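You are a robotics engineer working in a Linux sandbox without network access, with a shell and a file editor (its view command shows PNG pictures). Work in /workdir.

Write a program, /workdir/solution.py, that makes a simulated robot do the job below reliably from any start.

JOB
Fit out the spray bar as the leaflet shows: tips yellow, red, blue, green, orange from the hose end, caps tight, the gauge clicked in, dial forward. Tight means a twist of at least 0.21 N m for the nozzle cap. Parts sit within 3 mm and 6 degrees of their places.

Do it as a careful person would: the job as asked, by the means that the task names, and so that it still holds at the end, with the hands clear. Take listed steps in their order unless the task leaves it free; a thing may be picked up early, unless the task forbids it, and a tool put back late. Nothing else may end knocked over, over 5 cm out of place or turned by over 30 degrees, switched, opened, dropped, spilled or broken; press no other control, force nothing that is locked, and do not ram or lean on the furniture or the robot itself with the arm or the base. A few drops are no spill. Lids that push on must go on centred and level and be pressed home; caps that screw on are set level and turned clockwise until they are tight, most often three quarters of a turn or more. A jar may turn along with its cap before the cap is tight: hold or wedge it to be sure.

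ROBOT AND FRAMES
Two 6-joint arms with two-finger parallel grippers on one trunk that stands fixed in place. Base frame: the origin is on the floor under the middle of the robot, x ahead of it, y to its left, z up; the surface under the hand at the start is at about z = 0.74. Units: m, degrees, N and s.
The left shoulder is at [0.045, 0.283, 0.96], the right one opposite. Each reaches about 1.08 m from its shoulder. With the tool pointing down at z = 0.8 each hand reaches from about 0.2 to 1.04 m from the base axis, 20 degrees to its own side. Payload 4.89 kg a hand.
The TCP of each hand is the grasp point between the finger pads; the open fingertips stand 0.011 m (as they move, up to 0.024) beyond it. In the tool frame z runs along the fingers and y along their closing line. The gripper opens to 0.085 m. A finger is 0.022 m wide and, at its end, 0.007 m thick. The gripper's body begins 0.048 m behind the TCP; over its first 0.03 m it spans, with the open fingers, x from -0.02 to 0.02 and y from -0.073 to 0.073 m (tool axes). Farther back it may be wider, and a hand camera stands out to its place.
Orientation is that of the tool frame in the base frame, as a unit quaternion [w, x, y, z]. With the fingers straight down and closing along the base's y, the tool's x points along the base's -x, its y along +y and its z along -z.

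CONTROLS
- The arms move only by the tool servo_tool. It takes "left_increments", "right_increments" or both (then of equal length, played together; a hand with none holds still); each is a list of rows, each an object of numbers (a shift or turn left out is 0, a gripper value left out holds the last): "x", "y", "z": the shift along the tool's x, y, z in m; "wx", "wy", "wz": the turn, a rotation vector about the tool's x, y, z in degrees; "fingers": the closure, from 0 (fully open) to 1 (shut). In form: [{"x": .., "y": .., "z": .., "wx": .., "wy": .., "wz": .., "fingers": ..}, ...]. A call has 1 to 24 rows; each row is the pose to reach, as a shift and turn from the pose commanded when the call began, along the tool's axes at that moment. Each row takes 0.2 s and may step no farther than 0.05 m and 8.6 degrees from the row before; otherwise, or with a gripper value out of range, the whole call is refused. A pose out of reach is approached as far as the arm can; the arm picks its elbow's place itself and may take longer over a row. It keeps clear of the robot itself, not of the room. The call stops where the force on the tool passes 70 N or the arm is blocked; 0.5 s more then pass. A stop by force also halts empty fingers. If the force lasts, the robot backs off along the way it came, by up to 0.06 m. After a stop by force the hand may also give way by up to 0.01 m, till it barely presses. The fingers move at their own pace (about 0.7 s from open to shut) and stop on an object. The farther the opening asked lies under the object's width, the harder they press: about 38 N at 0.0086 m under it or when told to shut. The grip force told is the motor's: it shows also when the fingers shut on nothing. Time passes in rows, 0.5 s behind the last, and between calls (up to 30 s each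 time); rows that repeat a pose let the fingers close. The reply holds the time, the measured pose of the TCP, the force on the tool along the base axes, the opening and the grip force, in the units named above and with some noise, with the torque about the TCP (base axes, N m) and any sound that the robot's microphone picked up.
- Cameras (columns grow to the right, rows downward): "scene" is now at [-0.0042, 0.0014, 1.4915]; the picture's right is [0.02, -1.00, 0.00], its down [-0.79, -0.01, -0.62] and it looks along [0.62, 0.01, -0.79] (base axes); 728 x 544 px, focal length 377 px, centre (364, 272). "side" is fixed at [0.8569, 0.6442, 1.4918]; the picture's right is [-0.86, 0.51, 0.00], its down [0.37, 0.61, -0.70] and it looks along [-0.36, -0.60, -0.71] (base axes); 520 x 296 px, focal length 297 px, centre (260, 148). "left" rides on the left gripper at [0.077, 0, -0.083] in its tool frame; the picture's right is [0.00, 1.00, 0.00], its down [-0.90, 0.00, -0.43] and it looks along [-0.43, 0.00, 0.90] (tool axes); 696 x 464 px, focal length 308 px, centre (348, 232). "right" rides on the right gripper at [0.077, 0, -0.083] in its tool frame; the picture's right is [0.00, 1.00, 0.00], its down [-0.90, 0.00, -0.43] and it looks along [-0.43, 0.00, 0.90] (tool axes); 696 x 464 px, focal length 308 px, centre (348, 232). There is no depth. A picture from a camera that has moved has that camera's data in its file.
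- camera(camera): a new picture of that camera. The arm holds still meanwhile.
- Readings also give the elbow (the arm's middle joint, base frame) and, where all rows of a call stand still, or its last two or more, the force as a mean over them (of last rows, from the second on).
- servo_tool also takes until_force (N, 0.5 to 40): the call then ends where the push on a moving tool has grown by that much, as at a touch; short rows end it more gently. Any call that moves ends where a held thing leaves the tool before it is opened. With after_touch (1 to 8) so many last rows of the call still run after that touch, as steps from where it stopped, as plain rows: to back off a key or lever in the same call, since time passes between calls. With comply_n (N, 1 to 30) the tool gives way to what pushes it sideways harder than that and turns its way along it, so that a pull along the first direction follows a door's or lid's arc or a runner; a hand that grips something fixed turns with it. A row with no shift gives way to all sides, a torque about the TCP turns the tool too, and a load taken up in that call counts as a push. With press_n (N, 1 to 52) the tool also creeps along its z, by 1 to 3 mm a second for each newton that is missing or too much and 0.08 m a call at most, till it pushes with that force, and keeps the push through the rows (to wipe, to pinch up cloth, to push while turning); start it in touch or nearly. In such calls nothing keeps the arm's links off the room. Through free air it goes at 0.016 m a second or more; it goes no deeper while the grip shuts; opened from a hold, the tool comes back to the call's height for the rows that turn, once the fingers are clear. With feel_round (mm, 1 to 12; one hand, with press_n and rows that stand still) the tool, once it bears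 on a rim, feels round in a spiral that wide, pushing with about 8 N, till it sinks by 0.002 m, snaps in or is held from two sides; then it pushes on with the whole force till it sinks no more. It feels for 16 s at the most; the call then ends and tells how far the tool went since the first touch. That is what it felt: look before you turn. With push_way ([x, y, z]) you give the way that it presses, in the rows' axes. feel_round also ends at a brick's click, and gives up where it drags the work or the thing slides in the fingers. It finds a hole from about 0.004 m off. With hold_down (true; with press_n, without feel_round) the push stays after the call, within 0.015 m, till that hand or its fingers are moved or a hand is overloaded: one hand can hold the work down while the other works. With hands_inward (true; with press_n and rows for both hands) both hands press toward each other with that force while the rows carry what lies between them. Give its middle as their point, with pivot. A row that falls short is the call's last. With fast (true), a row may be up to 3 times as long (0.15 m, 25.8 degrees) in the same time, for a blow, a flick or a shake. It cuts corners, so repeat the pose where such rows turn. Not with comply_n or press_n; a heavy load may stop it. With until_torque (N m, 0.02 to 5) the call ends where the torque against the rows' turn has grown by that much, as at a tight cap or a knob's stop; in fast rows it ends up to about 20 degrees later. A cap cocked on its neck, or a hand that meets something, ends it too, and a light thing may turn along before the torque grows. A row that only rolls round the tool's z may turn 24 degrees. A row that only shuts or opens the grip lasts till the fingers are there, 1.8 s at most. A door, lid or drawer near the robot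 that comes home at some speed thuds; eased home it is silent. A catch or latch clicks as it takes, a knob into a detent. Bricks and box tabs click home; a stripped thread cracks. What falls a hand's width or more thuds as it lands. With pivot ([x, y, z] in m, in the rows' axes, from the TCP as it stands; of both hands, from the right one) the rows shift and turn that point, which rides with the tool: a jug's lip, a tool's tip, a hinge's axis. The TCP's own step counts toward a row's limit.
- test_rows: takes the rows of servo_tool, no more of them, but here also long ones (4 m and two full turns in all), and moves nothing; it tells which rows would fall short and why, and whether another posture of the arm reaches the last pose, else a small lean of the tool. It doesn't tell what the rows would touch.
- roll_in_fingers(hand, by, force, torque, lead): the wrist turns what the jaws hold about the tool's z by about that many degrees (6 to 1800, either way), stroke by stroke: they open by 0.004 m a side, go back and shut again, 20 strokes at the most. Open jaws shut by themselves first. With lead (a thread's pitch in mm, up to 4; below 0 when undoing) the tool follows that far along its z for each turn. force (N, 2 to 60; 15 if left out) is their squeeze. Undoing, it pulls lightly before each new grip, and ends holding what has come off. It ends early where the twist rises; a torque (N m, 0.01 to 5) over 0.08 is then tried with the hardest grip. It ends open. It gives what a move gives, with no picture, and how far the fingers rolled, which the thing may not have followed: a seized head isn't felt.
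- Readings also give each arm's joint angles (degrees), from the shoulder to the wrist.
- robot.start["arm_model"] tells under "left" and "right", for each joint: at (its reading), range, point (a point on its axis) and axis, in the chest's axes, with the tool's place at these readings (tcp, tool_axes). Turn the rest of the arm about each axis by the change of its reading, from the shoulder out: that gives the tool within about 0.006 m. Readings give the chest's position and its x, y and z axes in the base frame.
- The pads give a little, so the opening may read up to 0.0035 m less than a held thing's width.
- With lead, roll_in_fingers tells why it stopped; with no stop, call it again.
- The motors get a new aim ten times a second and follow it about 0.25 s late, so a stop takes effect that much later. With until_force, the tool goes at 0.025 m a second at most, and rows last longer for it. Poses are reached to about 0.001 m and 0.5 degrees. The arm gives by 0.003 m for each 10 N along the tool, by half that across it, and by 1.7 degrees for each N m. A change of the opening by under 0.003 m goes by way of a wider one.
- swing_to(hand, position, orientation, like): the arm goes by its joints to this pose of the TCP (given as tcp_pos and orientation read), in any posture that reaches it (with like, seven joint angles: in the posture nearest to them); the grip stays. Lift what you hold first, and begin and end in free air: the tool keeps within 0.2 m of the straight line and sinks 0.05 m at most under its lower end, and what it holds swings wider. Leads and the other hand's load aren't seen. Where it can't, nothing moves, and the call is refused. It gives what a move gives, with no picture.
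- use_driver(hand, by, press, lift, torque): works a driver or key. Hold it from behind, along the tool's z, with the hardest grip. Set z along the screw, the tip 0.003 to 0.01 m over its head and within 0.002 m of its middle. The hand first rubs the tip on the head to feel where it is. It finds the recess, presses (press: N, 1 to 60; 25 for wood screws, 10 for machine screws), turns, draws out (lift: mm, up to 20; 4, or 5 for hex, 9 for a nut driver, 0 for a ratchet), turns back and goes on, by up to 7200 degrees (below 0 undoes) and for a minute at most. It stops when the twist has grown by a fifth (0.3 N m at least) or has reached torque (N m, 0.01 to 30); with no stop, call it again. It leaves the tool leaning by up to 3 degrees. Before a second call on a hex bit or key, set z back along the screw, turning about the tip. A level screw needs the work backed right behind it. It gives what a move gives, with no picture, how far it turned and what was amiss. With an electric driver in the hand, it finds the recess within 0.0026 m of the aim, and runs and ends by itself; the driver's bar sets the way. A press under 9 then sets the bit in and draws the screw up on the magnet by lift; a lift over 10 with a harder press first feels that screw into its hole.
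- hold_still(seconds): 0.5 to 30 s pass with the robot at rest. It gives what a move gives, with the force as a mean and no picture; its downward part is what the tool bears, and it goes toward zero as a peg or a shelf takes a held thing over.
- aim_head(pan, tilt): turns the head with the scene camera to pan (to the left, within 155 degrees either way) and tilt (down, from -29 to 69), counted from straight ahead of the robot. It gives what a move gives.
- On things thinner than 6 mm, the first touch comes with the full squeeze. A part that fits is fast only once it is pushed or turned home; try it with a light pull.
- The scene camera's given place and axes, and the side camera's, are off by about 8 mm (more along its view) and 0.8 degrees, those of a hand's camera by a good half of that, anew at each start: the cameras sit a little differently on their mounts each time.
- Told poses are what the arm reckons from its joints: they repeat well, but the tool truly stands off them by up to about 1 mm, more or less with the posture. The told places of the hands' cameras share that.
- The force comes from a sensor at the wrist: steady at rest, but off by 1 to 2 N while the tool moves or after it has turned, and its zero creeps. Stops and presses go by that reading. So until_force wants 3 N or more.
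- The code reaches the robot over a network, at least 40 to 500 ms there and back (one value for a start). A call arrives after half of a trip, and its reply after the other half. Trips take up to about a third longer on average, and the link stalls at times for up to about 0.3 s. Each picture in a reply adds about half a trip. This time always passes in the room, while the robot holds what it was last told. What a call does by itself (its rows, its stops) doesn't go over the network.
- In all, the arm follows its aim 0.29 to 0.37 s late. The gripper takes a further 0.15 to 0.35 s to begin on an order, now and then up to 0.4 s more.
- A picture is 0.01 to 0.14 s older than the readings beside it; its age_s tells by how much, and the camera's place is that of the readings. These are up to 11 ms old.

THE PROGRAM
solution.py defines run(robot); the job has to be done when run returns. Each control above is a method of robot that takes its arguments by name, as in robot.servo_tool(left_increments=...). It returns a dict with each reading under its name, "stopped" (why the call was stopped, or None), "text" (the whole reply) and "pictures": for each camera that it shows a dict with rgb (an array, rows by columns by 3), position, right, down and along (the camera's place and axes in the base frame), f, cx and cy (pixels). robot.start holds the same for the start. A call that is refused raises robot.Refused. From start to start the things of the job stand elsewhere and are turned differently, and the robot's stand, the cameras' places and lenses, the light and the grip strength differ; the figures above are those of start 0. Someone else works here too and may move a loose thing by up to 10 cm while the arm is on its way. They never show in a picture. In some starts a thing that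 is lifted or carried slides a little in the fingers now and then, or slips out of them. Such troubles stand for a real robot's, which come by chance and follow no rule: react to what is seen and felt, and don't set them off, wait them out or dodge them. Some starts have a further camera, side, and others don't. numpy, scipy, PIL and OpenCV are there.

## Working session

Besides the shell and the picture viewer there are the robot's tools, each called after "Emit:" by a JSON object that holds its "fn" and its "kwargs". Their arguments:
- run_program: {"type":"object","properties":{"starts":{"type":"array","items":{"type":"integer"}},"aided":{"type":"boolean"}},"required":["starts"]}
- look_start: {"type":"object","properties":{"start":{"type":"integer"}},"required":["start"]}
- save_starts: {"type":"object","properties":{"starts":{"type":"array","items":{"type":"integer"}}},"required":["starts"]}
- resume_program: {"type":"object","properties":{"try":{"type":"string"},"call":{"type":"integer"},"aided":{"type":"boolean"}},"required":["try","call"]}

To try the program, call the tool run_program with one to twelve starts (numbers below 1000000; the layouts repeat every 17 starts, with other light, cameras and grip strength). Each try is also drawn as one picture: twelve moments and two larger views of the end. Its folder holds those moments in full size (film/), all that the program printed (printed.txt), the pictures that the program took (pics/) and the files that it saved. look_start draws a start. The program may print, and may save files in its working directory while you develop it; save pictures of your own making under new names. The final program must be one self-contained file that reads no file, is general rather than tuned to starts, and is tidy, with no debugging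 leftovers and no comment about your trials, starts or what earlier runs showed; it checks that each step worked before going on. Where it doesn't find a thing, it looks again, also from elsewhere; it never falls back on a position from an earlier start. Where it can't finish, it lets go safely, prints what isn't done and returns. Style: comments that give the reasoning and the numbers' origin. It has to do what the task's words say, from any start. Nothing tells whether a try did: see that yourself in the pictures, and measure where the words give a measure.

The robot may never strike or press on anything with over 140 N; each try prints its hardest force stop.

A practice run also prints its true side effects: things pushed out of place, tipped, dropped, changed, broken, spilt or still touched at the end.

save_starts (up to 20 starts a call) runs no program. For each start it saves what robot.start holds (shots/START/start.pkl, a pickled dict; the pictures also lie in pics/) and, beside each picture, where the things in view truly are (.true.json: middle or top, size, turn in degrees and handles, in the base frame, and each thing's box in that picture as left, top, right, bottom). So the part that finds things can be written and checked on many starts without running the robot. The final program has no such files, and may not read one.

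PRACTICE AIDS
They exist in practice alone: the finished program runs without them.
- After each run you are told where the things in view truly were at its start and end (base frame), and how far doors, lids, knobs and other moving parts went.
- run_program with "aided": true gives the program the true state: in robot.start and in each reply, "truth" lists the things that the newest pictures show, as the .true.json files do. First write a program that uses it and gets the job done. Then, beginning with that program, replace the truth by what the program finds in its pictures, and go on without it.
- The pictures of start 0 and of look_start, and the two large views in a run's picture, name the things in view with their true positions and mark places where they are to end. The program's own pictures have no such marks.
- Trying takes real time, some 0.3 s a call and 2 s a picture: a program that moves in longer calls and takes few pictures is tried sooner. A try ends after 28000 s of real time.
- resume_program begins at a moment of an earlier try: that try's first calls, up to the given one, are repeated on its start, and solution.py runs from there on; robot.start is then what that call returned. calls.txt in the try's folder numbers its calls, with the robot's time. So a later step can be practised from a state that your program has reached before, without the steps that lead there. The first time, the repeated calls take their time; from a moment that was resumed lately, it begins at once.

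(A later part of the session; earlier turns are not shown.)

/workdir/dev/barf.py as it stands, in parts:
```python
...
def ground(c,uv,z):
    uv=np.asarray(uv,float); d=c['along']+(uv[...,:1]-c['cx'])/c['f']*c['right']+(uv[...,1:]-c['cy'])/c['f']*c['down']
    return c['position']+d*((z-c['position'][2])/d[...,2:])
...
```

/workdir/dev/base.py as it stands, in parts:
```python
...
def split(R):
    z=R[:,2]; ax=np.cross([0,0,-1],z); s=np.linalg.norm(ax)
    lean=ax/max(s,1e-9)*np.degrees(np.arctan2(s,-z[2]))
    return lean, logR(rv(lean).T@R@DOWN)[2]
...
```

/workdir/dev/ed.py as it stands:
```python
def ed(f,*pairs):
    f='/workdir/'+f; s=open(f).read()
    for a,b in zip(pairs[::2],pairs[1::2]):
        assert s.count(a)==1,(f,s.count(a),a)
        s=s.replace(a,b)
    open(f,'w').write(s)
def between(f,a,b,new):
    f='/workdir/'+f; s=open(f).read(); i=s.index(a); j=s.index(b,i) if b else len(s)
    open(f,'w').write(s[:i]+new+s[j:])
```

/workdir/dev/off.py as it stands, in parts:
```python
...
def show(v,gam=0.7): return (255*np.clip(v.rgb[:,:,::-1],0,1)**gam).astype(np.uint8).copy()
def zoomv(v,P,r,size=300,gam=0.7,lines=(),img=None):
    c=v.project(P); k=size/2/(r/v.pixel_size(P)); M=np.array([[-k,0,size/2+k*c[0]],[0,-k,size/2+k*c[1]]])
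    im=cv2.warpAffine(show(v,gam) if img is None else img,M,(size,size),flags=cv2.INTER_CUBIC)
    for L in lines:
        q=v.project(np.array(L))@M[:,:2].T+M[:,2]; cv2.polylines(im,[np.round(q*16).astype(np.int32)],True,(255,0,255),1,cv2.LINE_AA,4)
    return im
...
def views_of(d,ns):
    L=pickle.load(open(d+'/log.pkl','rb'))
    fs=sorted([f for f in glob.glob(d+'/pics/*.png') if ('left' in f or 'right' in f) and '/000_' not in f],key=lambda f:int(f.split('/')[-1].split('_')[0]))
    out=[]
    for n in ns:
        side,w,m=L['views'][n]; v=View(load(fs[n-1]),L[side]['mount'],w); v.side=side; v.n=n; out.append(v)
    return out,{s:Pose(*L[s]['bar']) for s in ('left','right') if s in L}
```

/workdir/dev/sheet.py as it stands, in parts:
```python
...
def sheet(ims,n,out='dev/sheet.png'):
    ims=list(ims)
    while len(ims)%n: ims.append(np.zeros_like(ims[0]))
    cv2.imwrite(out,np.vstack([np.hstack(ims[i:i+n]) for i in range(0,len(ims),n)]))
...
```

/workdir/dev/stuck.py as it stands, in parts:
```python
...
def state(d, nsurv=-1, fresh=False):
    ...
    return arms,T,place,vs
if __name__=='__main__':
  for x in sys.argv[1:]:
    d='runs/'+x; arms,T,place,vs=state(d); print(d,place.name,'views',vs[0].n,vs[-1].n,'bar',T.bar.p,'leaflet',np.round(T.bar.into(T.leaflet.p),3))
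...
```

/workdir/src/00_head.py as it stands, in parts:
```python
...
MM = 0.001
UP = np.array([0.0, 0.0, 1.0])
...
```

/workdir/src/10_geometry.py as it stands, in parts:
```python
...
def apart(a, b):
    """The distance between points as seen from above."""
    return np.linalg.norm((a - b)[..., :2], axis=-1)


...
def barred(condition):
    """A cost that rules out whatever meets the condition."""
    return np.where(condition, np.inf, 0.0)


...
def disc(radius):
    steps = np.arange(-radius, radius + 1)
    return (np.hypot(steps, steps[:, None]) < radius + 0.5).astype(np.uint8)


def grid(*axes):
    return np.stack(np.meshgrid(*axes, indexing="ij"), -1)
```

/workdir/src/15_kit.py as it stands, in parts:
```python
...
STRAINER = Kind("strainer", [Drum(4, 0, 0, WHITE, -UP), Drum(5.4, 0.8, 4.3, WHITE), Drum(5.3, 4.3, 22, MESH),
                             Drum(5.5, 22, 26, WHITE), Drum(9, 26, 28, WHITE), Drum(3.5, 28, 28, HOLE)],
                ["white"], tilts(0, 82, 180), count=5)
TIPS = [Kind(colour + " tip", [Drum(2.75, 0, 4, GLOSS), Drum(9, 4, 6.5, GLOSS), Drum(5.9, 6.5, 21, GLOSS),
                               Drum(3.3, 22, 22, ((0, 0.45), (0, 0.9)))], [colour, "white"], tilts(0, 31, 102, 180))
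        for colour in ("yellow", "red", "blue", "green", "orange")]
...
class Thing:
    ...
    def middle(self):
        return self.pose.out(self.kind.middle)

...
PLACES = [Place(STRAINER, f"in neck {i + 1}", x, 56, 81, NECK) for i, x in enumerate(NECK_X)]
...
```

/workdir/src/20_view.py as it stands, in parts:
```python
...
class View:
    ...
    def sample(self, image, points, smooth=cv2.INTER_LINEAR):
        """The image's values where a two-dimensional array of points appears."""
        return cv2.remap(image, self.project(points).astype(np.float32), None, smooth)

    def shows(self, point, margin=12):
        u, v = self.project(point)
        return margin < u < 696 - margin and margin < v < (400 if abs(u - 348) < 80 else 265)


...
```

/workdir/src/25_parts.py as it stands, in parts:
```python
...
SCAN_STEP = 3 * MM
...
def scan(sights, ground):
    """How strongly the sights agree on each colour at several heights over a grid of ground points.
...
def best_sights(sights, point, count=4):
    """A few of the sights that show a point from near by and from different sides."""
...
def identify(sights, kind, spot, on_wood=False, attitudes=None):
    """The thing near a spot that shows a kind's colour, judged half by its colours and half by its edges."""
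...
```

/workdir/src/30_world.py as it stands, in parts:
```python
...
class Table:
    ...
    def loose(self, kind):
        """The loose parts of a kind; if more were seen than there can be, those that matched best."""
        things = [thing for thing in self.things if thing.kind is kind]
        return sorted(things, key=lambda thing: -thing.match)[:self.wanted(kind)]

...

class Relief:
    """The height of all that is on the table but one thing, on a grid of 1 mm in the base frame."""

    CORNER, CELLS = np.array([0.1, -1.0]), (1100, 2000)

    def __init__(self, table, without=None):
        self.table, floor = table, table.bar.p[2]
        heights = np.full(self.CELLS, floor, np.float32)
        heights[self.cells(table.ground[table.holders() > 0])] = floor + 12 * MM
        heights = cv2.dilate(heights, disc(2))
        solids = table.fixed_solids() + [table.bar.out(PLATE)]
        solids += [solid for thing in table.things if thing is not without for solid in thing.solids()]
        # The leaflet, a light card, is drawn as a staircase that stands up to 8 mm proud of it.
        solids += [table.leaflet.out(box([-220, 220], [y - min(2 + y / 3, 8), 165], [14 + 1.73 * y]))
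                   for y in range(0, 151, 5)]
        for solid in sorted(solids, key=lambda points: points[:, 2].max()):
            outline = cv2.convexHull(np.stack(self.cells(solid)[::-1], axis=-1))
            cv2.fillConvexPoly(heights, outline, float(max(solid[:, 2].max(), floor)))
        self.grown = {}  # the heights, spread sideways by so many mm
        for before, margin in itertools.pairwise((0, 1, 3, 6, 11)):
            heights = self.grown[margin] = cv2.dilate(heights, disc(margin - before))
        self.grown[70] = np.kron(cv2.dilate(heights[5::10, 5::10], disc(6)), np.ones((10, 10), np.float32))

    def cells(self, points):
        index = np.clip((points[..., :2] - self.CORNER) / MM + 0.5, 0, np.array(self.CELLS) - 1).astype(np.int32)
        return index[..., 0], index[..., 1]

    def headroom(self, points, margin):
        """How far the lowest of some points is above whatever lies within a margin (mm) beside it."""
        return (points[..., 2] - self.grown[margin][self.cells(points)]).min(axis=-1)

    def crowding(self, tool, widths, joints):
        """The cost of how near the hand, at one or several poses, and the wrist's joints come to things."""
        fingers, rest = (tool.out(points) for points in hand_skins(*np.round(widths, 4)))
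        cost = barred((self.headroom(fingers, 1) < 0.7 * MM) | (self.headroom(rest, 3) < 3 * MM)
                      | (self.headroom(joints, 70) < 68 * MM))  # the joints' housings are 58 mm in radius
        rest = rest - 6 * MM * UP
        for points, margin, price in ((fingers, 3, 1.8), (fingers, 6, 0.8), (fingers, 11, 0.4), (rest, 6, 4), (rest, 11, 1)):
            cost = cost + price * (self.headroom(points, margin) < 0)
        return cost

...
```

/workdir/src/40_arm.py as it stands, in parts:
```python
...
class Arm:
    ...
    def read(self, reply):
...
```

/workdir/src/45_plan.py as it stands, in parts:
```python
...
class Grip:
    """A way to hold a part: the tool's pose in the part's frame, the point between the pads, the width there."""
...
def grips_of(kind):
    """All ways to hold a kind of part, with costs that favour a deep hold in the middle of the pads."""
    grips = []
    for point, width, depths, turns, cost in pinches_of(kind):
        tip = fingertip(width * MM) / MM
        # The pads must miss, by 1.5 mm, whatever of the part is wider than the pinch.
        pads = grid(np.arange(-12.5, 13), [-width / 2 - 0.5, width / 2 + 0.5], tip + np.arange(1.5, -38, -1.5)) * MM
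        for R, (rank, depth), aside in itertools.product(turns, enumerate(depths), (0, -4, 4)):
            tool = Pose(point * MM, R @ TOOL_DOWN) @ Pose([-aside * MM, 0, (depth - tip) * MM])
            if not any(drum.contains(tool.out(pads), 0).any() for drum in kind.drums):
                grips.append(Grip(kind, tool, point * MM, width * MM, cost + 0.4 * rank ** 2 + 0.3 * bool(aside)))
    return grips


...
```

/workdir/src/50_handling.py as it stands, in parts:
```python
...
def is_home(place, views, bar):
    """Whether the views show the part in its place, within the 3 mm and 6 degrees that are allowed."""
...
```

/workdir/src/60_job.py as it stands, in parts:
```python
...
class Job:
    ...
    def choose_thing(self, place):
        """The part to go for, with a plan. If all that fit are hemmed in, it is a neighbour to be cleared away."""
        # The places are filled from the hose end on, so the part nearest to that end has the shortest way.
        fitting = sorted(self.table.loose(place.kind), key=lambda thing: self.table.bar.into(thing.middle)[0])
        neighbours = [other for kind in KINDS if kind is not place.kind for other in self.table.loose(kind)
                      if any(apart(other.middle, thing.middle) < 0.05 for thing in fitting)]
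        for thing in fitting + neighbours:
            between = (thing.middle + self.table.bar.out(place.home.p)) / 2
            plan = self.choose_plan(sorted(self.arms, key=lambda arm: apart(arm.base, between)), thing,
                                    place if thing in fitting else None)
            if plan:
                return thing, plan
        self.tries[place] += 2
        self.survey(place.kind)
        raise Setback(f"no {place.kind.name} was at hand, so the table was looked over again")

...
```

Emit:
{"fn": "run_program", "kwargs": {"starts": [39,40,41,42,43,45,46]}}

```text
start 39: the program ran to its end; ended at 1698 s after 1056 calls; force stops 0; side effects: none; picture: runs/029_start39/film.png
truly, at the start (base frame, m): nozzle strainer middle [0.511, 0.252, 0.754], turned -143.0 degrees; yellow nozzle tip middle [0.476, -0.002, 0.751], turned -178.0 degrees; nozzle strainer middle [0.486, 0.213, 0.754], turned 131.0 degrees; red nozzle tip middle [0.804, 0.182, 0.751], turned 87.0 degrees; nozzle strainer middle [0.732, -0.062, 0.754], turned -39.0 degrees; blue nozzle tip middle [0.712, -0.11, 0.75], turned 102.0 degrees; nozzle strainer middle [0.707, 0.167, 0.754], turned 153.0 degrees; green nozzle tip middle [0.4, -0.089, 0.751], turned 148.0 degrees; nozzle strainer middle [0.631, 0.398, 0.754], turned 34.0 degrees; orange nozzle tip middle [0.492, -0.055, 0.751], turned -99.0 degrees; nozzle cap middle [0.682, 0.294, 0.749], turned -133.0 degrees; nozzle cap middle [0.924, 0.258, 0.749], turned -10.0 degrees; nozzle cap middle [0.466, 0.102, 0.749], turned 4.0 degrees; nozzle cap middle [0.383, -0.059, 0.749], turned -115.0 degrees; nozzle cap middle [0.684, -0.239, 0.749], turned 143.0 degrees; pressure gauge middle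 [0.594, -0.272, 0.776], turned -151.0 degrees
truly, at the end (base frame, m): nozzle strainer middle [0.665, 0.12, 0.81], turned -179.0 degrees; yellow nozzle tip middle [0.665, 0.185, 0.831], turned -155.0 degrees; nozzle strainer middle [0.665, 0.055, 0.81], turned 113.0 degrees; nozzle strainer middle [0.666, -0.075, 0.81], turned -37.0 degrees; green nozzle tip middle [0.665, -0.01, 0.831], turned -135.0 degrees; nozzle strainer middle [0.665, 0.185, 0.81], turned 8.0 degrees; orange nozzle tip middle [0.665, -0.075, 0.831], turned 59.0 degrees; nozzle cap middle [0.665, 0.185, 0.828], turned 154.0 degrees; nozzle cap middle [0.665, -0.01, 0.828], turned 65.0 degrees; nozzle cap middle [0.665, 0.12, 0.828], turned 90.0 degrees; nozzle cap middle [0.665, 0.055, 0.828], turned -122.0 degrees; nozzle cap middle [0.665, -0.075, 0.828], turned 138.0 degrees; pressure gauge middle [0.665, -0.15, 0.828], turned -90.0 degrees
Setback with the yellow tip on neck 1: the yellow tip has slipped out of the fingers
Setback with the red tip on neck 2: the red tip has slipped out of the fingers
Setback with the orange tip on neck 5: the orange tip has slipped out of the fingers
Setback with the cap on neck 1: the cap has slipped out of the fingers
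Setback with the cap on neck 2: the cap has slipped out of the fingers
Setback with the cap on neck 2: the cap has slipped out of the fingers
Setback with the cap on neck 2: the cap has slipped out of the fingers
Setback with the cap on neck 2: the cap has slipped out of the fingers
Setback with the gauge in the coupler: the gauge has slipped out of the fingers
Setback with the gauge in the coupler: no gauge was at hand, so the table was looked over again
Setback with the gauge in the coupler: no gauge was at hand, so the table was looked over again
Setback with the gauge in the coupler: the gauge has slid in the fingers
The spray bar is fitted out.

start 40: the program ran to its end; ended at 1611 s after 886 calls; force stops 0; side effects: none; picture: runs/029_start40/film.png
truly, at the start (base frame, m): nozzle strainer middle [0.474, 0.287, 0.754], turned -86.0 degrees; yellow nozzle tip middle [0.633, -0.102, 0.768], turned 131.0 degrees; nozzle strainer middle [0.699, 0.11, 0.754], turned -111.0 degrees; red nozzle tip middle [0.663, 0.162, 0.751], turned 178.0 degrees; nozzle strainer middle [0.539, 0.386, 0.754], turned -101.0 degrees; blue nozzle tip middle [0.67, 0.224, 0.748], turned -45.0 degrees; nozzle strainer middle [0.44, 0.103, 0.754], turned -90.0 degrees; green nozzle tip middle [0.419, 0.018, 0.751], turned 23.0 degrees; nozzle strainer middle [0.561, 0.133, 0.754], turned -108.0 degrees; orange nozzle tip middle [0.505, -0.147, 0.751], turned 24.0 degrees; nozzle cap middle [0.555, 0.56, 0.749], turned -147.0 degrees; nozzle cap middle [0.715, 0.531, 0.749], turned -129.0 degrees; nozzle cap middle [0.806, 0.406, 0.749], turned -134.0 degrees; nozzle cap middle [0.733, -0.147, 0.749], turned 17.0 degrees; nozzle cap middle [0.634,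 -0.114, 0.749], turned -102.0 degrees; pressure gauge middle [0.717, 0.016, 0.776], turned 146.0 degrees
truly, at the end (base frame, m): nozzle strainer middle [0.615, 0.22, 0.81], turned -117.0 degrees; yellow nozzle tip middle [0.615, 0.285, 0.831], turned -169.0 degrees; nozzle strainer middle [0.615, 0.089, 0.81], turned -139.0 degrees; red nozzle tip middle [0.615, 0.22, 0.831], turned 168.0 degrees; blue nozzle tip middle [0.615, 0.154, 0.831], turned -19.0 degrees; nozzle strainer middle [0.761, 0.195, 0.747], turned 154.0 degrees; green nozzle tip middle [0.614, 0.089, 0.831], turned 28.0 degrees; nozzle strainer middle [0.615, 0.155, 0.81], turned -109.0 degrees; orange nozzle tip middle [0.505, -0.147, 0.751], turned 24.0 degrees; nozzle cap middle [0.615, 0.285, 0.828], turned 178.0 degrees; nozzle cap middle [0.615, 0.22, 0.828], turned -159.0 degrees; nozzle cap middle [0.615, 0.155, 0.828], turned -157.0 degrees; nozzle cap middle [0.733, -0.147, 0.749], turned 17.0 degrees; nozzle cap middle [0.615, 0.09, 0.828], turned -8.0 degrees; pressure gauge middle [0.615, -0.05, 0.828], turned -90.0 degrees
Setback with the strainer in neck 1: the strainer has slipped out of the fingers
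Setback with the strainer in neck 2: the strainer is no longer where it was seen
Setback with the strainer in neck 2: the strainer is no longer where it was seen
Setback with the strainer in neck 4: the strainer has slipped out of the fingers
Setback with the strainer in neck 5: the strainer has slipped out of the fingers
Setback with the strainer in neck 5: no strainer was at hand, so the table was looked over again
Setback with the strainer in neck 5: no strainer was at hand, so the table was looked over again
Setback with the strainer in neck 5: no strainer was at hand, so the table was looked over again
Setback with the strainer in neck 5: no strainer was at hand, so the table was looked over again
Setback with the yellow tip on neck 1: the yellow tip has slipped out of the fingers
Setback with the red tip on neck 2: the red tip has slipped out of the fingers
Setback with the blue tip on neck 3: the blue tip has slipped out of the fingers
Setback with the cap on neck 2: the cap has slid in the fingers
Setback with the gauge in the coupler: the gauge has slipped out of the fingers
Not done: the strainer in neck 5, the orange tip on neck 5, the cap on neck 5

start 41: the program ran to its end; ended at 1461 s after 878 calls; force stops 0; side effects: none; picture: runs/029_start41/film.png
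truly, at the start (base frame, m): nozzle strainer middle [0.492, -0.142, 0.754], turned -80.0 degrees; yellow nozzle tip middle [0.737, -0.139, 0.751], turned -65.0 degrees; nozzle strainer middle [0.754, 0.13, 0.754], turned 101.0 degrees; red nozzle tip middle [0.748, 0.001, 0.751], turned -64.0 degrees; nozzle strainer middle [0.666, 0.314, 0.754], turned -99.0 degrees; blue nozzle tip middle [0.737, 0.062, 0.751], turned -44.0 degrees; nozzle strainer middle [0.583, 0.235, 0.754], turned 174.0 degrees; green nozzle tip middle [0.47, -0.26, 0.751], turned 88.0 degrees; nozzle strainer middle [0.641, 0.031, 0.759], turned -97.0 degrees; orange nozzle tip middle [0.525, -0.347, 0.751], turned 75.0 degrees; nozzle cap middle [0.454, 0.309, 0.749], turned -89.0 degrees; nozzle cap middle [0.869, 0.248, 0.749], turned 35.0 degrees; nozzle cap middle [0.783, 0.262, 0.749], turned -171.0 degrees; nozzle cap middle [0.499, -0.273, 0.749], turned -94.0 degrees; nozzle cap middle [0.857, -0.344, 0.749], turned -153.0 degrees; pressure gauge middle [0.704, -0.272, 0.776], turned -133.0 degrees
truly, at the end (base frame, m): nozzle strainer middle [0.664, -0.125, 0.81], turned -85.0 degrees; yellow nozzle tip middle [0.665, 0.135, 0.831], turned -44.0 degrees; nozzle strainer middle [0.665, -0.06, 0.81], turned -129.0 degrees; red nozzle tip middle [0.665, 0.07, 0.831], turned -63.0 degrees; blue nozzle tip middle [0.665, 0.006, 0.831], turned -46.0 degrees; green nozzle tip middle [0.666, -0.06, 0.831], turned 127.0 degrees; orange nozzle tip middle [0.665, -0.125, 0.831], turned 105.0 degrees; nozzle cap middle [0.665, 0.005, 0.828], turned 140.0 degrees; nozzle cap middle [0.665, 0.07, 0.828], turned 14.0 degrees; nozzle cap middle [0.665, 0.135, 0.828], turned 177.0 degrees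; nozzle cap middle [0.665, -0.06, 0.828], turned 149.0 degrees; nozzle cap middle [0.665, -0.125, 0.828], turned 161.0 degrees; pressure gauge middle [0.665, -0.2, 0.828], turned -90.0 degrees
Setback with the strainer in neck 3: the strainer has slipped out of the fingers
Setback with the strainer in neck 4: the strainer has slipped out of the fingers
Setback with the strainer in neck 4: the strainer has slipped out of the fingers
Setback with the blue tip on neck 3: the blue tip has slipped out of the fingers
Setback with the green tip on neck 4: the green tip has slipped out of the fingers
Setback with the cap on neck 1: the cap has slipped out of the fingers
While getting clear: the left arm was stopped: stopped in row 1 (left hand): the held thing left the tool; the commanded pose is now the measured one
Setback with the cap on neck 4: the cap has slipped out of the fingers
Setback with the gauge in the coupler: the gauge has slipped out of the fingers
The spray bar is fitted out.

start 42: the program ran to its end; ended at 1559 s after 949 calls; force stops 0; side effects: none; picture: runs/029_start42/film.png
truly, at the start (base frame, m): nozzle strainer middle [0.568, 0.213, 0.754], turned -174.0 degrees; yellow nozzle tip middle [0.768, -0.169, 0.751], turned 94.0 degrees; nozzle strainer middle [0.675, 0.176, 0.754], turned -90.0 degrees; red nozzle tip middle [0.797, 0.248, 0.751], turned 15.0 degrees; nozzle strainer middle [0.561, 0.045, 0.754], turned 39.0 degrees; blue nozzle tip middle [0.506, -0.081, 0.748], turned 69.0 degrees; nozzle strainer middle [0.819, 0.116, 0.754], turned 7.0 degrees; green nozzle tip middle [0.688, -0.025, 0.756], turned -40.0 degrees; nozzle strainer middle [0.59, 0.331, 0.754], turned 150.0 degrees; orange nozzle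 tip middle [0.55, -0.241, 0.751], turned 120.0 degrees; nozzle cap middle [0.746, 0.345, 0.749], turned -43.0 degrees; nozzle cap middle [0.722, 0.264, 0.749], turned 85.0 degrees; nozzle cap middle [0.849, 0.365, 0.749], turned 48.0 degrees; nozzle cap middle [0.712, -0.255, 0.749], turned -40.0 degrees; nozzle cap middle [0.798, -0.071, 0.749], turned -102.0 degrees; pressure gauge middle [0.812, -0.315, 0.776], turned -11.0 degrees
truly, at the end (base frame, m): nozzle strainer middle [0.715, 0.12, 0.81], turned -74.0 degrees; yellow nozzle tip middle [0.715, 0.185, 0.831], turned 90.0 degrees; red nozzle tip middle [0.742, 0.1, 0.753], turned 153.0 degrees; nozzle strainer middle [0.715, -0.075, 0.81], turned 60.0 degrees; blue nozzle tip middle [0.714, 0.055, 0.831], turned 58.0 degrees; nozzle strainer middle [0.715, -0.01, 0.81], turned -7.0 degrees; green nozzle tip middle [0.715, -0.01, 0.831], turned -30.0 degrees; orange nozzle tip middle [0.715, -0.075, 0.831], turned 134.0 degrees; nozzle cap middle [0.715, 0.185, 0.828], turned -62.0 degrees; nozzle cap middle [0.715, 0.055, 0.828], turned -2.0 degrees; nozzle cap middle [0.715, -0.01, 0.828], turned 43.0 degrees; nozzle cap middle [0.712, -0.255, 0.749], turned -40.0 degrees; nozzle cap middle [0.715, -0.075, 0.828], turned -110.0 degrees; pressure gauge middle [0.715, -0.15, 0.828], turned -90.0 degrees
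Setback with the strainer in neck 2: the strainer is no longer where it was seen
Setback with the strainer in neck 2: the strainer is no longer where it was seen
Setback with the red tip on neck 2: the red tip has slipped out of the fingers
Setback with the red tip on neck 2: no red tip was at hand, so the table was looked over again
Setback with the red tip on neck 2: no red tip was at hand, so the table was looked over again
Setback with the red tip on neck 2: no red tip was at hand, so the table was looked over again
Setback with the red tip on neck 2: no red tip was at hand, so the table was looked over again
Setback with the cap on neck 1: the cap has slipped out of the fingers
Setback with the cap on neck 3: the cap has slipped out of the fingers
Setback with the cap on neck 5: the cap has slipped out of the fingers
Setback with the gauge in the coupler: the gauge is no longer where it was seen
Setback with the gauge in the coupler: the gauge has slid in the fingers
Setback with the gauge in the coupler: the gauge is no longer where it was seen
Setback with the gauge in the coupler: the gauge has slipped out of the fingers
Not done: the red tip on neck 2, the cap on neck 2

start 43: the program ran to its end; ended at 2299 s after 1239 calls; force stops 0; side effects: none; picture: runs/029_start43/film.png
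truly, at the start (base frame, m): nozzle strainer middle [0.639, 0.34, 0.754], turned 168.0 degrees; yellow nozzle tip middle [0.541, 0.086, 0.751], turned 7.0 degrees; nozzle strainer middle [0.667, 0.087, 0.754], turned 36.0 degrees; red nozzle tip middle [0.535, -0.094, 0.751], turned -32.0 degrees; nozzle strainer middle [0.844, 0.144, 0.754], turned -23.0 degrees; blue nozzle tip middle [0.655, -0.319, 0.751], turned 175.0 degrees; nozzle strainer middle [0.81, 0.094, 0.754], turned 20.0 degrees; green nozzle tip middle [0.662, -0.185, 0.751], turned -24.0 degrees; nozzle strainer middle [0.553, -0.006, 0.754], turned -60.0 degrees; orange nozzle tip middle [0.641, -0.111, 0.751], turned -140.0 degrees; nozzle cap middle [0.462, 0.105, 0.749], turned -86.0 degrees; nozzle cap middle [0.731, 0.338, 0.749], turned -70.0 degrees; nozzle cap middle [0.805, 0.331, 0.749], turned -33.0 degrees; nozzle cap middle [0.847, -0.296, 0.749], turned -30.0 degrees; nozzle cap middle [0.812, 0.007, 0.749], turned -26.0 degrees; pressure gauge middle [0.828, -0.135, 0.776], turned -114.0 degrees
truly, at the end (base frame, m): nozzle strainer middle [0.715, 0.184, 0.81], turned 153.0 degrees; yellow nozzle tip middle [0.715, 0.184, 0.831], turned 23.0 degrees; nozzle strainer middle [0.715, -0.075, 0.81], turned -55.0 degrees; red nozzle tip middle [0.715, 0.12, 0.831], turned 59.0 degrees; nozzle strainer middle [0.715, 0.119, 0.81], turned -26.0 degrees; blue nozzle tip middle [0.716, 0.055, 0.831], turned -173.0 degrees; nozzle strainer middle [0.716, 0.055, 0.81], turned 40.0 degrees; green nozzle tip middle [0.716, -0.01, 0.831], turned -18.0 degrees; nozzle strainer middle [0.715, -0.011, 0.81], turned -89.0 degrees; orange nozzle tip middle [0.715, -0.075, 0.831], turned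 -120.0 degrees; nozzle cap middle [0.715, 0.12, 0.828], turned -70.0 degrees; nozzle cap middle [0.715, 0.185, 0.828], turned -69.0 degrees; nozzle cap middle [1.101, 0.263, 0.755], turned 157.0 degrees; nozzle cap middle [0.715, -0.01, 0.828], turned 21.0 degrees; nozzle cap middle [0.715, 0.055, 0.835], turned -26.0 degrees; pressure gauge middle [0.715, -0.15, 0.828], turned -90.0 degrees
Setback with the strainer in neck 3: the strainer has slipped out of the fingers
Setback with the strainer in neck 4: the strainer has slipped out of the fingers
Setback with the strainer in neck 4: the strainer has slipped out of the fingers
Setback with the red tip on neck 2: the red tip has slipped out of the fingers
Setback with the blue tip on neck 3: the blue tip has slipped out of the fingers
Setback with the cap on neck 1: the cap is no longer where it was seen
Setback with the cap on neck 1: the cap is no longer where it was seen
Setback with the cap on neck 1: the cap has slipped out of the fingers
Setback with the cap on neck 1: the cap has slipped out of the fingers
Setback with the cap on neck 3: the cap has slipped out of the fingers
Setback with the cap on neck 4: the cap has slipped out of the fingers
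Setback with the cap on neck 4: the cap would not go in
Setback with the cap on neck 5: no cap was at hand, so the table was looked over again
Setback with the cap on neck 5: no cap was at hand, so the table was looked over again
Setback with the cap on neck 5: no cap was at hand, so the table was looked over again
Setback with the cap on neck 5: no cap was at hand, so the table was looked over again
Setback with the gauge in the coupler: the gauge is no longer where it was seen
Setback with the gauge in the coupler: the gauge has slipped out of the fingers
Not done: the cap on neck 5

start 45: the program ran to its end; ended at 2581 s after 1359 calls; force stops 0; side effects: none; picture: runs/029_start45/film.png
truly, at the start (base frame, m): nozzle strainer middle [0.803, 0.176, 0.754], turned -116.0 degrees; yellow nozzle tip middle [0.599, 0.164, 0.751], turned -34.0 degrees; nozzle strainer middle [0.588, 0.504, 0.754], turned -176.0 degrees; red nozzle tip middle [0.467, -0.04, 0.751], turned 54.0 degrees; nozzle strainer middle [0.615, 0.304, 0.754], turned 92.0 degrees; blue nozzle tip middle [0.737, 0.243, 0.751], turned 48.0 degrees; nozzle strainer middle [0.747, 0.01, 0.754], turned 27.0 degrees; green nozzle tip middle [0.517, 0.318, 0.751], turned 133.0 degrees; nozzle strainer middle [0.685, 0.36, 0.754], turned -32.0 degrees; orange nozzle tip middle [0.588, -0.033, 0.763], turned 93.0 degrees; nozzle cap middle [0.695, 0.467, 0.749], turned -64.0 degrees; nozzle cap middle [0.816, 0.528, 0.749], turned -12.0 degrees; nozzle cap middle [0.793, 0.277, 0.749], turned 175.0 degrees; nozzle cap middle [0.638, -0.17, 0.749], turned 99.0 degrees; nozzle cap middle [0.542, -0.172, 0.749], turned -31.0 degrees; pressure gauge middle [0.547, -0.236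, 0.776], turned 14.0 degrees
truly, at the end (base frame, m): nozzle strainer middle [0.666, 0.155, 0.81], turned -36.0 degrees; yellow nozzle tip middle [0.665, 0.285, 0.831], turned -8.0 degrees; nozzle strainer middle [0.666, 0.025, 0.81], turned 166.0 degrees; red nozzle tip middle [0.665, 0.22, 0.831], turned 95.0 degrees; nozzle strainer middle [0.666, 0.22, 0.81], turned 48.0 degrees; blue nozzle tip middle [0.666, 0.155, 0.831], turned 61.0 degrees; green nozzle tip middle [0.665, 0.091, 0.831], turned 106.0 degrees; nozzle strainer middle [0.665, 0.285, 0.81], turned -60.0 degrees; orange nozzle tip middle [0.665, 0.024, 0.831], turned 68.0 degrees; nozzle cap middle [0.665, 0.285, 0.828], turned -80.0 degrees; nozzle cap middle [0.665, 0.22, 0.828], turned -33.0 degrees; nozzle cap middle [0.665, 0.155, 0.828], turned 170.0 degrees; nozzle cap middle [0.665, 0.025, 0.828], turned 150.0 degrees; nozzle cap middle [0.665, 0.09, 0.828], turned 51.0 degrees; pressure gauge middle [0.665, -0.05, 0.828], turned -90.0 degrees
Setback with the strainer in neck 1: the strainer has slipped out of the fingers
Setback with the strainer in neck 2: the strainer is no longer where it was seen
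Setback with the strainer in neck 2: the strainer has slipped out of the fingers
Setback with the strainer in neck 2: the strainer has slipped out of the fingers
Setback with the strainer in neck 2: the strainer has slipped out of the fingers
Setback with the strainer in neck 3: the strainer is no longer where it was seen
Setback with the strainer in neck 4: the strainer is no longer where it was seen
Setback with the strainer in neck 5: no strainer was at hand, so the table was looked over again
Setback with the strainer in neck 5: no strainer was at hand, so the table was looked over again
Setback with the strainer in neck 5: the strainer has slipped out of the fingers
Setback with the blue tip on neck 3: the blue tip has slipped out of the fingers
Setback with the green tip on neck 4: the green tip has slipped out of the fingers
Setback with the orange tip on neck 5: the orange tip has slipped out of the fingers
Setback with the orange tip on neck 5: the orange tip is no longer where it was seen
Setback with the orange tip on neck 5: the orange tip is no longer where it was seen
Setback with the cap on neck 1: the cap has slipped out of the fingers
Setback with the cap on neck 4: the cap has slipped out of the fingers
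Setback with the cap on neck 5: the cap has slipped out of the fingers
Setback with the cap on neck 5: the cap has slipped out of the fingers
Setback with the gauge in the coupler: the gauge has slipped out of the fingers
The spray bar is fitted out.

start 46: the program ran to its end; ended at 1591 s after 866 calls; force stops 0; side effects: none; picture: runs/029_start46/film.png
truly, at the start (base frame, m): nozzle strainer middle [0.712, 0.204, 0.754], turned -61.0 degrees; yellow nozzle tip middle [0.734, -0.184, 0.751], turned -107.0 degrees; nozzle strainer middle [0.68, 0.272, 0.754], turned 176.0 degrees; red nozzle tip middle [0.718, 0.003, 0.751], turned -49.0 degrees; nozzle strainer middle [0.626, -0.201, 0.754], turned -112.0 degrees; blue nozzle tip middle [0.723, -0.288, 0.751], turned 75.0 degrees; nozzle strainer middle [0.562, 0.046, 0.754], turned -79.0 degrees; green nozzle tip middle [0.776, -0.132, 0.751], turned 152.0 degrees; nozzle strainer middle [0.7, 0.163, 0.754], turned -94.0 degrees; orange nozzle tip middle [0.539, -0.326, 0.751], turned -40.0 degrees; nozzle cap middle [0.785, 0.231, 0.749], turned 133.0 degrees; nozzle cap middle [0.796, 0.029, 0.749], turned -169.0 degrees; nozzle cap middle [0.756, -0.087, 0.749], turned 9.0 degrees; nozzle cap middle [0.755, -0.216, 0.749], turned -53.0 degrees; nozzle cap middle [0.417, -0.157, 0.749], turned 81.0 degrees; pressure gauge middle [0.555, -0.407, 0.776], turned 57.0 degrees
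truly, at the end (base frame, m): yellow nozzle tip middle [0.665, 0.085, 0.831], turned -26.0 degrees; nozzle strainer middle [0.665, 0.085, 0.81], turned 153.0 degrees; red nozzle tip middle [0.665, 0.021, 0.831], turned -50.0 degrees; nozzle strainer middle [0.539, 0.085, 0.747], turned -145.0 degrees; blue nozzle tip middle [0.665, -0.045, 0.831], turned 90.0 degrees; nozzle strainer middle [0.664, -0.045, 0.81], turned -46.0 degrees; green nozzle tip middle [0.665, -0.11, 0.831], turned -165.0 degrees; nozzle strainer middle [0.665, -0.11, 0.81], turned 138.0 degrees; orange nozzle tip middle [0.539, -0.326, 0.751], turned -40.0 degrees; nozzle cap middle [0.665, 0.085, 0.828], turned 101.0 degrees; nozzle cap middle [0.665, 0.02, 0.828], turned -170.0 degrees; nozzle cap middle [0.665, -0.045, 0.828], turned -10.0 degrees; nozzle cap middle [0.755, -0.216, 0.749], turned -53.0 degrees; nozzle cap middle [0.665, -0.11, 0.828], turned 83.0 degrees; pressure gauge middle [0.665, -0.25, 0.828], turned -90.0 degrees; gauge holder middle [0.68, -0.44, 0.754], turned -90.0 degrees
Setback with the strainer in neck 3: the strainer has slipped out of the fingers
Setback with the strainer in neck 3: the strainer has slipped out of the fingers
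Setback with the strainer in neck 4: the strainer has slipped out of the fingers
Setback with the strainer in neck 5: the strainer has slipped out of the fingers
Setback with the strainer in neck 5: no strainer was at hand, so the table was looked over again
Setback with the strainer in neck 5: no strainer was at hand, so the table was looked over again
Setback with the strainer in neck 5: no strainer was at hand, so the table was looked over again
Setback with the strainer in neck 5: no strainer was at hand, so the table was looked over again
Setback with the red tip on neck 2: the red tip has slipped out of the fingers
Not done: the strainer in neck 5, the orange tip on neck 5, the cap on neck 5
```

```bash
cd /workdir && grep -c DROP runs/029_start*/log.txt | tr '\n' ' '; (python3 dev/stuck.py 029_start40 029_start43 > /tmp/o1 & python3 dev/stuck.py 029_start42 029_start46 >/tmp/o2; wait); cat /tmp/o1 /tmp/o2; grep -n "cap on neck 3" runs/029_start43/log.txt; awk '/== the gauge/{p=1} p' runs/029_start39/log.txt | grep -v "  \. " | sed 's/  */ /g' | cut -c1-130 | head -40
```

```text
runs/029_start39/log.txt:9 runs/029_start40/log.txt:7 runs/029_start41/log.txt:7 runs/029_start42/log.txt:4 runs/029_start43/log.txt:10 runs/029_start45/log.txt:13 runs/029_start46/log.txt:5 runs/029_start40 the strainer in neck 5 views 147 162 bar [0.6141 0.1548 0.7397] leaflet [0.092 0.163 0.   ]
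runs/029_start43 the cap on neck 5 views 313 328 bar [0.7155 0.055  0.7387] leaflet [0.009 0.19  0.   ]
   [1.098 0.26  0.754] [-205.  382.   15.] leaf [-219.  186.   15.] T90 m0.62
       NONE | NONE
       NONE | NONE
   [0.726 0.22  0.754] [-165.   10.   15.] leaf [-169. -184.   15.] T90 m0.59
       NONE | NONE
       NONE | NONE
runs/029_start42 the red tip on neck 2 views 156 171 bar [0.7147 0.0555 0.7401] leaflet [0.095 0.183 0.   ]
   [0.742 0.101 0.753] [-45.  27.  13.] leaf [-147. -150.   13.] T102 m0.79
       NONE | NONE
       NONE | NONE
runs/029_start46 the strainer in neck 5 views 158 173 bar [ 0.6646 -0.0442  0.7397] leaflet [0.034 0.195 0.   ]
   [0.54  0.086 0.747] [-131. -125.    7.] leaf [-142. -331.    7.] T82 m0.74
       NONE | NONE
       NONE | NONE
197:1425s v211 == the cap on neck 3
206:1471s v218 == the cap on neck 3
207:1484s v222    home? the cap on neck 3 0.41 [-0.2  0.6  1.5] 0
208:1484s v222 == the cap on neck 3
1397s v243 == the gauge in the coupler
1413s v247 inspect 0.08 [-0.1 0. -0. ] at [ 594.3 -271.4 777.1] tilt 0 0.8
1413s v247 plan right c0.1 w22 o0 d10.0 take c0.0 lean0 op32 leave c0.1 lean0
1424s v248 pregrasp [-0.2 -0.4 0. ] 0.6
1430s v248 gripped 22.0 [-0.3 0.1 0.5] [-0.2 0. -0.3]
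1438s v250 landmark [-0.2 -0. -0.2] 0.81
1439s v250 DROP gauge [ 665.4 -150.1 888.3] [205.7 0. 147.1]
1444s v250 SETBACK the gauge has slipped out of the fingers
1445s v250 == the gauge in the coupler
1455s v254 perched gauge [ 0.7 -11.7 4.4] 64 0.25415203
1455s v254 == the gauge in the coupler
1514s v270 survey []
1514s v270 SETBACK no gauge was at hand, so the table was looked over again
1534s v270 == the gauge in the coupler
1576s v286 survey [('gau', 0.84)]
1576s v286 SETBACK no gauge was at hand, so the table was looked over again
1594s v286 == the gauge in the coupler
1604s v290 inspect 0.08 [-0.5 -1. -0.1] at [ 655.7 -518.3 761.3] tilt 64 0.85
1604s v290 plan right c1.7 w22 o0 d10.0 take c0.9 lean34 op32 leave c0.8 lean30
1614s v291 pregrasp [0.5 0.2 0. ] 0.72
1620s v291 gripped 22.0 [ 0.1 -0.6 -0.6] [-0.6 -0.8 -0.1]
1628s v293 landmark [ 0.1 -0.4 0. ] 0.77
1629s v294 held [ 1.7 0. -0. ] [-0. -0. -0.1] 0.26 22.0
1629s v294 SETBACK the gauge has slid in the fingers
1639s v294 == the gauge in the coupler
1650s v298 inspect 0.08 [ 0.6 -2.5 -14.2] at [ 652.1 -503.1 761.3] tilt 64 0.82
1650s v298 plan right c1.7 w22 o0 d10.0 take c0.9 lean34 op32 leave c0.8 lean30
1660s v299 pregrasp [ 0.4 0.6 -0. ] 0.57
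1666s v299 gripped 22.0 [-0. -0.2 0.5] [ 0.2 0.1 -0.2]
1674s v301 landmark [-0.1 -0.2 0. ] 0.77
1676s v302 held [ 0.2 -0. 0. ] [ 0. -0.1 -0.1] 0.6 22.0
1684s v302 insert (0, 0) [-0.1 0.1 0.2] [0.1 0.6 0.6]
1686s v302 pull True [0. 0. 0.] [-0.2 -0.3 -0.4] ['snap']
1694s v304 home? the gauge in the coupler 0.76 [ 0.1 -0.4 -1.1] 0.2
1698s v304 END 0 313.713103904
```

```bash
cd /workdir && cat > /tmp/a.py <<'P'
exec(open('/workdir/dev/stuck.py').read().split("if __name__=='__main__':\n  for x")[0])
ims=[]
for x,P in (('40',[.761,.195,.747]),('42',[.742,.1,.753]),('46',[.539,.085,.747])):
    arms,T,place,vs=state('runs/029_start'+x); P=np.array(P)
    v=best_sights([(v,v.open) for v in vs if v.shows(P,40)],P,1)[0][0]
    im=zoomv(v,P,.07,250); cv2.putText(im,x,(3,15),0,.5,(0,255,255),1); ims.append(im)
vs,bars=views_of('runs/029_start43',[219]); ims.append(zoomv(vs[0],np.array([.715,.055,.83]),.07,250))
sheet(ims,4)
P
python3 /tmp/a.py
```

```text
(no output)
```

View /workdir/dev/sheet.png

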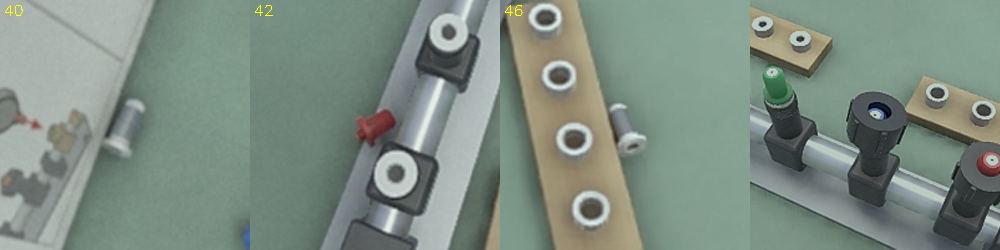

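```bash
cd /workdir && cat > /tmp/e.py <<'P'
exec(open('/workdir/dev/ed.py').read())
ed('src/45_plan.py','''        for R, (rank, depth), aside in itertools.product(turns, enumerate(depths), (0, -4, 4)):''',
'''        for R, (rank, depth), aside in itertools.product(turns, enumerate(depths), (0, -4, 4, -8, 8)):''',
'''                grips.append(Grip(kind, tool, point * MM, width * MM, cost + 0.4 * rank ** 2 + 0.3 * bool(aside)))''',
'''                price = cost + 0.4 * rank ** 2 + 0.3 * (aside / 4) ** 4
                grips.append(Grip(kind, tool, point * MM, width * MM, price))''')
P
python3 /tmp/e.py
cat > /tmp/b.py <<'P'
exec(open('/workdir/dev/stuck.py').read().split("if __name__=='__main__':\n  for x")[0])
arms,T,place,vs=state('runs/029_start40'); P=np.array([.761,.195,.747])
sights=T.sights(vs); i,j=np.unravel_index(apart(T.ground,P).argmin(),T.ground.shape[:2])
g=T.ground[i-20:i+21,j-6:j+7]; st,w=scan(sights,g); vol=st[...,1][:-1]; flat=vol.max(0)
th=cv2.morphologyEx(flat, cv2.MORPH_TOPHAT, np.ones((int(3.5 * STRAINER.reach / SCAN_STEP) | 1, 1)))
print(np.round(flat[14:27:2],2)); print(np.round(th[14:27:2],2)); print(np.round(w[0,20],1))
near=best_sights(sights,P); print(len(near)); t=identify(near,STRAINER,T.ground[i,j]); print(t.match,t.middle)
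P
(time python3 dev/stuck.py 029_start42 029_start46 027_start40 >/tmp/o2 & python3 /tmp/b.py; wait); cat /tmp/o2
```

```text
[[0.06 0.08 0.1  0.14 0.17 0.2  0.22 0.23 0.17 0.07 0.02 0.01 0.  ]
 [0.1  0.12 0.18 0.25 0.31 0.36 0.4  0.41 0.29 0.11 0.03 0.01 0.  ]
 [0.09 0.13 0.18 0.25 0.32 0.36 0.4  0.41 0.33 0.12 0.04 0.01 0.  ]
 [0.08 0.13 0.18 0.22 0.26 0.28 0.29 0.28 0.28 0.11 0.04 0.01 0.  ]
 [0.11 0.13 0.18 0.22 0.26 0.27 0.27 0.28 0.28 0.12 0.04 0.01 0.  ]
 [0.1  0.12 0.16 0.21 0.27 0.32 0.33 0.32 0.3  0.13 0.04 0.01 0.  ]
 [0.07 0.1  0.14 0.18 0.22 0.25 0.26 0.25 0.21 0.1  0.03 0.01 0.  ]]
[[0.   0.01 0.01 0.03 0.05 0.07 0.11 0.14 0.12 0.04 0.01 0.   0.  ]
 [0.04 0.05 0.09 0.14 0.2  0.24 0.29 0.32 0.23 0.08 0.02 0.   0.  ]
 [0.03 0.06 0.09 0.14 0.2  0.24 0.29 0.32 0.27 0.1  0.03 0.01 0.  ]
 [0.03 0.06 0.09 0.11 0.14 0.16 0.18 0.19 0.22 0.09 0.03 0.01 0.  ]
 [0.05 0.06 0.09 0.12 0.14 0.15 0.16 0.19 0.23 0.09 0.03 0.01 0.  ]
 [0.05 0.05 0.07 0.1  0.16 0.19 0.22 0.23 0.25 0.1  0.03 0.01 0.  ]
 [0.01 0.03 0.05 0.07 0.1  0.12 0.15 0.16 0.16 0.07 0.02 0.   0.  ]]
[10.9 10.7 10.4  9.9  9.   7.6  5.7  3.6  1.9  0.8  0.2  0.1  0. ]
4
0.6826727 [0.763  0.1949 0.747 ]
runs/029_start42 the red tip on neck 2 views 156 171 bar [0.7147 0.0555 0.7401] leaflet [0.095 0.183 0.   ]
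   [0.742 0.101 0.753] [-45.  27.  13.] leaf [-147. -150.   13.] T102 m0.79
       NONE | NONE
       NONE | NONE
runs/029_start46 the strainer in neck 5 views 158 173 bar [ 0.6646 -0.0442  0.7397] leaflet [0.034 0.195 0.   ]
   [0.54  0.086 0.747] [-131. -125.    7.] leaf [-142. -331.    7.] T82 m0.74
       NONE | NONE
       NONE | NONE
runs/027_start40 the strainer in neck 5 views 201 216 bar [0.6142 0.1549 0.7398] leaflet [0.094 0.163 0.   ]
   [0.757 0.23  0.747] [-75. 142.   7.] leaf [-170.  -12.    7.] T82 m0.79
       NONE | l c17.2 w30 o-4 d3.0 take c2.3 lean6 op40 leave c4.2 lean5 z0.745 T82
       NONE | NONE
   [0.594 0.358 0.747] [-204.  -21.    7.] leaf [-307. -168.    7.] T82 m0.73
       NONE | NONE
       NONE | NONE
real	1m12.717s
user	1m12.119s
sys	0m0.591s
```

```bash
cd /workdir && grep survey runs/029_start40/log.txt | tail -4 | grep -o "('str[^)]*)" ; cat > /tmp/b.py <<'P'
exec(open('/workdir/dev/stuck.py').read().split("if __name__=='__main__':\n  for x")[0])
ims=[]
for x in ('46','42'):
    arms,T,place,vs=state('runs/029_start'+x); th=T.loose(place.kind)[0]; rel=Relief(T,th)
    s=np.arange(-.04,.04,.00025); G=grid(th.middle[0]-s,th.middle[1]-s,[T.bar.p[2]+.012])[:,:,0]
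    h=(rel.grown[1][rel.cells(G)]-T.bar.p[2])*1000
    v=best_sights([(v,v.open) for v in vs if v.shows(th.middle,40)],th.middle,1)[0][0]
    im=v.sample(show(v),G); e=cv2.Canny(np.clip(h*8,0,255).astype(np.uint8),20,40); im[e>0]=(255,0,255); ims.append(im)
sheet(ims,2)
P
python3 /tmp/b.py
```

```text
('str', 0.75)
('str', 0.81)
('str', 0.75)
('str', 0.75)
```

View /workdir/dev/sheet.png

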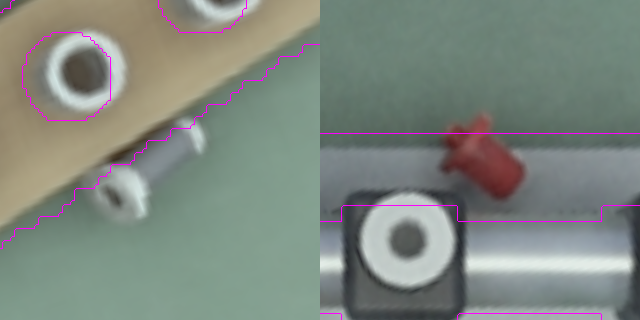

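```bash
cd /workdir && cat > /tmp/e.py <<'P'
exec(open('/workdir/dev/ed.py').read())
ed('src/30_world.py','''        self.grown = {}  # the heights, spread sideways by so many mm
''','''        self.grown = {-2: cv2.erode(heights, disc(2))}  # the heights, spread sideways by so many mm
''',
'''        cost = barred((self.headroom(fingers, 1) < 0.7 * MM) | (self.headroom(rest, 3) < 3 * MM)
                      | (self.headroom(joints, 70) < 68 * MM))  # the joints' housings are 58 mm in radius
        rest = rest - 6 * MM * UP
        for points, margin, price in ((fingers, 3, 1.8), (fingers, 6, 0.8), (fingers, 11, 0.4), (rest, 6, 4), (rest, 11, 1)):
            cost = cost + price * (self.headroom(points, margin) < 0)
''','''        cost = barred((self.headroom(fingers, -2) < 0.7 * MM) | (self.headroom(rest, 3) < 3 * MM)
                      | (self.headroom(joints, 70) < 68 * MM))  # the joints' housings are 58 mm in radius
        for points, beside, above, price in ((fingers, 1, 0.7, SQUEEZE), (fingers, 3, 0, 1.8), (fingers, 6, 0, 0.8),
                                             (fingers, 11, 0, 0.4), (rest, 6, 6, 4), (rest, 11, 6, 1)):
            cost = cost + price * (self.headroom(points, beside) < above * MM)
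''',
'''class Relief:
''','''# The cost of a grip for which the fingers must feel their way into the 2 mm by which things are drawn too large.
SQUEEZE = 40


class Relief:
''')
ed('src/60_job.py','''        for thing in fitting + neighbours:
            between''','''        last_resort = None
        for thing in fitting + neighbours:
            between''',
'''            if plan:
                return thing, plan
''','''            if plan and plan.cost < SQUEEZE:
                return thing, plan
            if plan and thing in fitting:
                last_resort = thing, plan
        if last_resort:
            return last_resort
''')
P
python3 /tmp/e.py; (time python3 dev/stuck.py 029_start42 029_start46 >/tmp/o2 & python3 dev/stuck.py  027_start40; wait); cat /tmp/o2
```

```text
runs/027_start40 the strainer in neck 5 views 201 216 bar [0.6142 0.1549 0.7398] leaflet [0.094 0.163 0.   ]
   [0.757 0.23  0.747] [-75. 142.   7.] leaf [-170.  -12.    7.] T82 m0.79
       NONE | l c17.2 w30 o-4 d3.0 take c2.3 lean6 op40 leave c4.2 lean5 z0.745 T82
       NONE | NONE
   [0.594 0.358 0.747] [-204.  -21.    7.] leaf [-307. -168.    7.] T82 m0.73
       NONE | NONE
       NONE | NONE
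runs/029_start42 the red tip on neck 2 views 156 171 bar [0.7147 0.0555 0.7401] leaflet [0.095 0.183 0.   ]
   [0.742 0.101 0.753] [-45.  27.  13.] leaf [-147. -150.   13.] T102 m0.79
       NONE | NONE
       NONE | NONE
runs/029_start46 the strainer in neck 5 views 158 173 bar [ 0.6646 -0.0442  0.7397] leaflet [0.034 0.195 0.   ]
   [0.54  0.086 0.747] [-131. -125.    7.] leaf [-142. -331.    7.] T82 m0.74
       NONE | l c62.1 w28 o-8 d3.0 take c43.5 lean8 op38 leave c4.5 lean8 z0.745 T82
       NONE | r c62.1 w28 o-8 d3.0 take c43.4 lean8 op38 leave c4.5 lean8 z0.745 T82
real	0m53.598s
user	0m52.747s
sys	0m0.617s
```

```bash
cd /workdir && cat > dev/homes.py <<'P'
# replays the home checks of runs: dev/homes.py RUNDIR...
import sys,re
from multiprocessing import Pool
exec(open('/workdir/dev/off.py').read())
cv2.setNumThreads(1)
OUT=[]
def log(*a): OUT.append(a)
def one(d):
    out=[]; prev=0
    for l in open(d+'/log.txt'):
        m=re.match(r'\d+s v(\d+) +(.*)',l); n=int(m[1]); s=m[2]
        if s.startswith('home?') and ' x ' not in s:
            place=[p for p in PLACES if p.name in s][0]; k=4 if n-prev==4 else 2
            vs,bars=views_of(d,range(n-k+1,n+1)); bar=bars[vs[0].side]
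            if vs[0].width>.021 and not(place.kind in TIPS and vs[0].width>.029 and k==2):
                old=s[len('home? '+place.name):]; vs=[v for v,_ in best_sights([(v,v.open) for v in vs],bar.out(place.home.p+place.depth*UP))]
                ok=is_home(place,vs,bar); out.append((d[5:],n,place.kind.name.split()[-1],ok,OUT[-1][2],OUT[-1][3],' '.join(old.split())))
        prev=n
    return out
with Pool(2) as p: R=sum(p.map(one,sys.argv[1:]),[])
for k in ('strainer','tip','cap','gauge'):
    G=[r for r in R if r[2]==k and r[3]]; O=np.array([r[5] for r in G])
    print(k,len(G),'match',np.percentile([r[4] for r in G],[0,5,50]),'xy',np.abs(O[:,:2]).max(),'z',np.percentile(O[:,2],[0,5,50,95,100]))
for r in R:
    if not r[3] and (r[4]>.3 or float(r[6].split()[0])>.4): print(*r)
P
time python3 dev/homes.py runs/026_start* runs/029_start*
```

```text
strainer 73 match [0.71  0.736 0.78 ] xy 1.1 z [-2.4  -1.44 -0.4   0.14  0.4 ]
tip 72 match [0.48  0.741 0.8  ] xy 1.7 z [-2.1   -1.5   -0.8   -0.355 -0.2  ]
cap 71 match [0.41  0.525 0.59 ] xy 0.9 z [-1.6  -1.1  -0.3   0.55  1.5 ]
gauge 15 match [0.53  0.607 0.74 ] xy 0.6 z [-1.1  -0.82 -0.4   0.19  0.4 ]
real	0m21.832s
user	0m37.172s
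sys	0m1.200s
```

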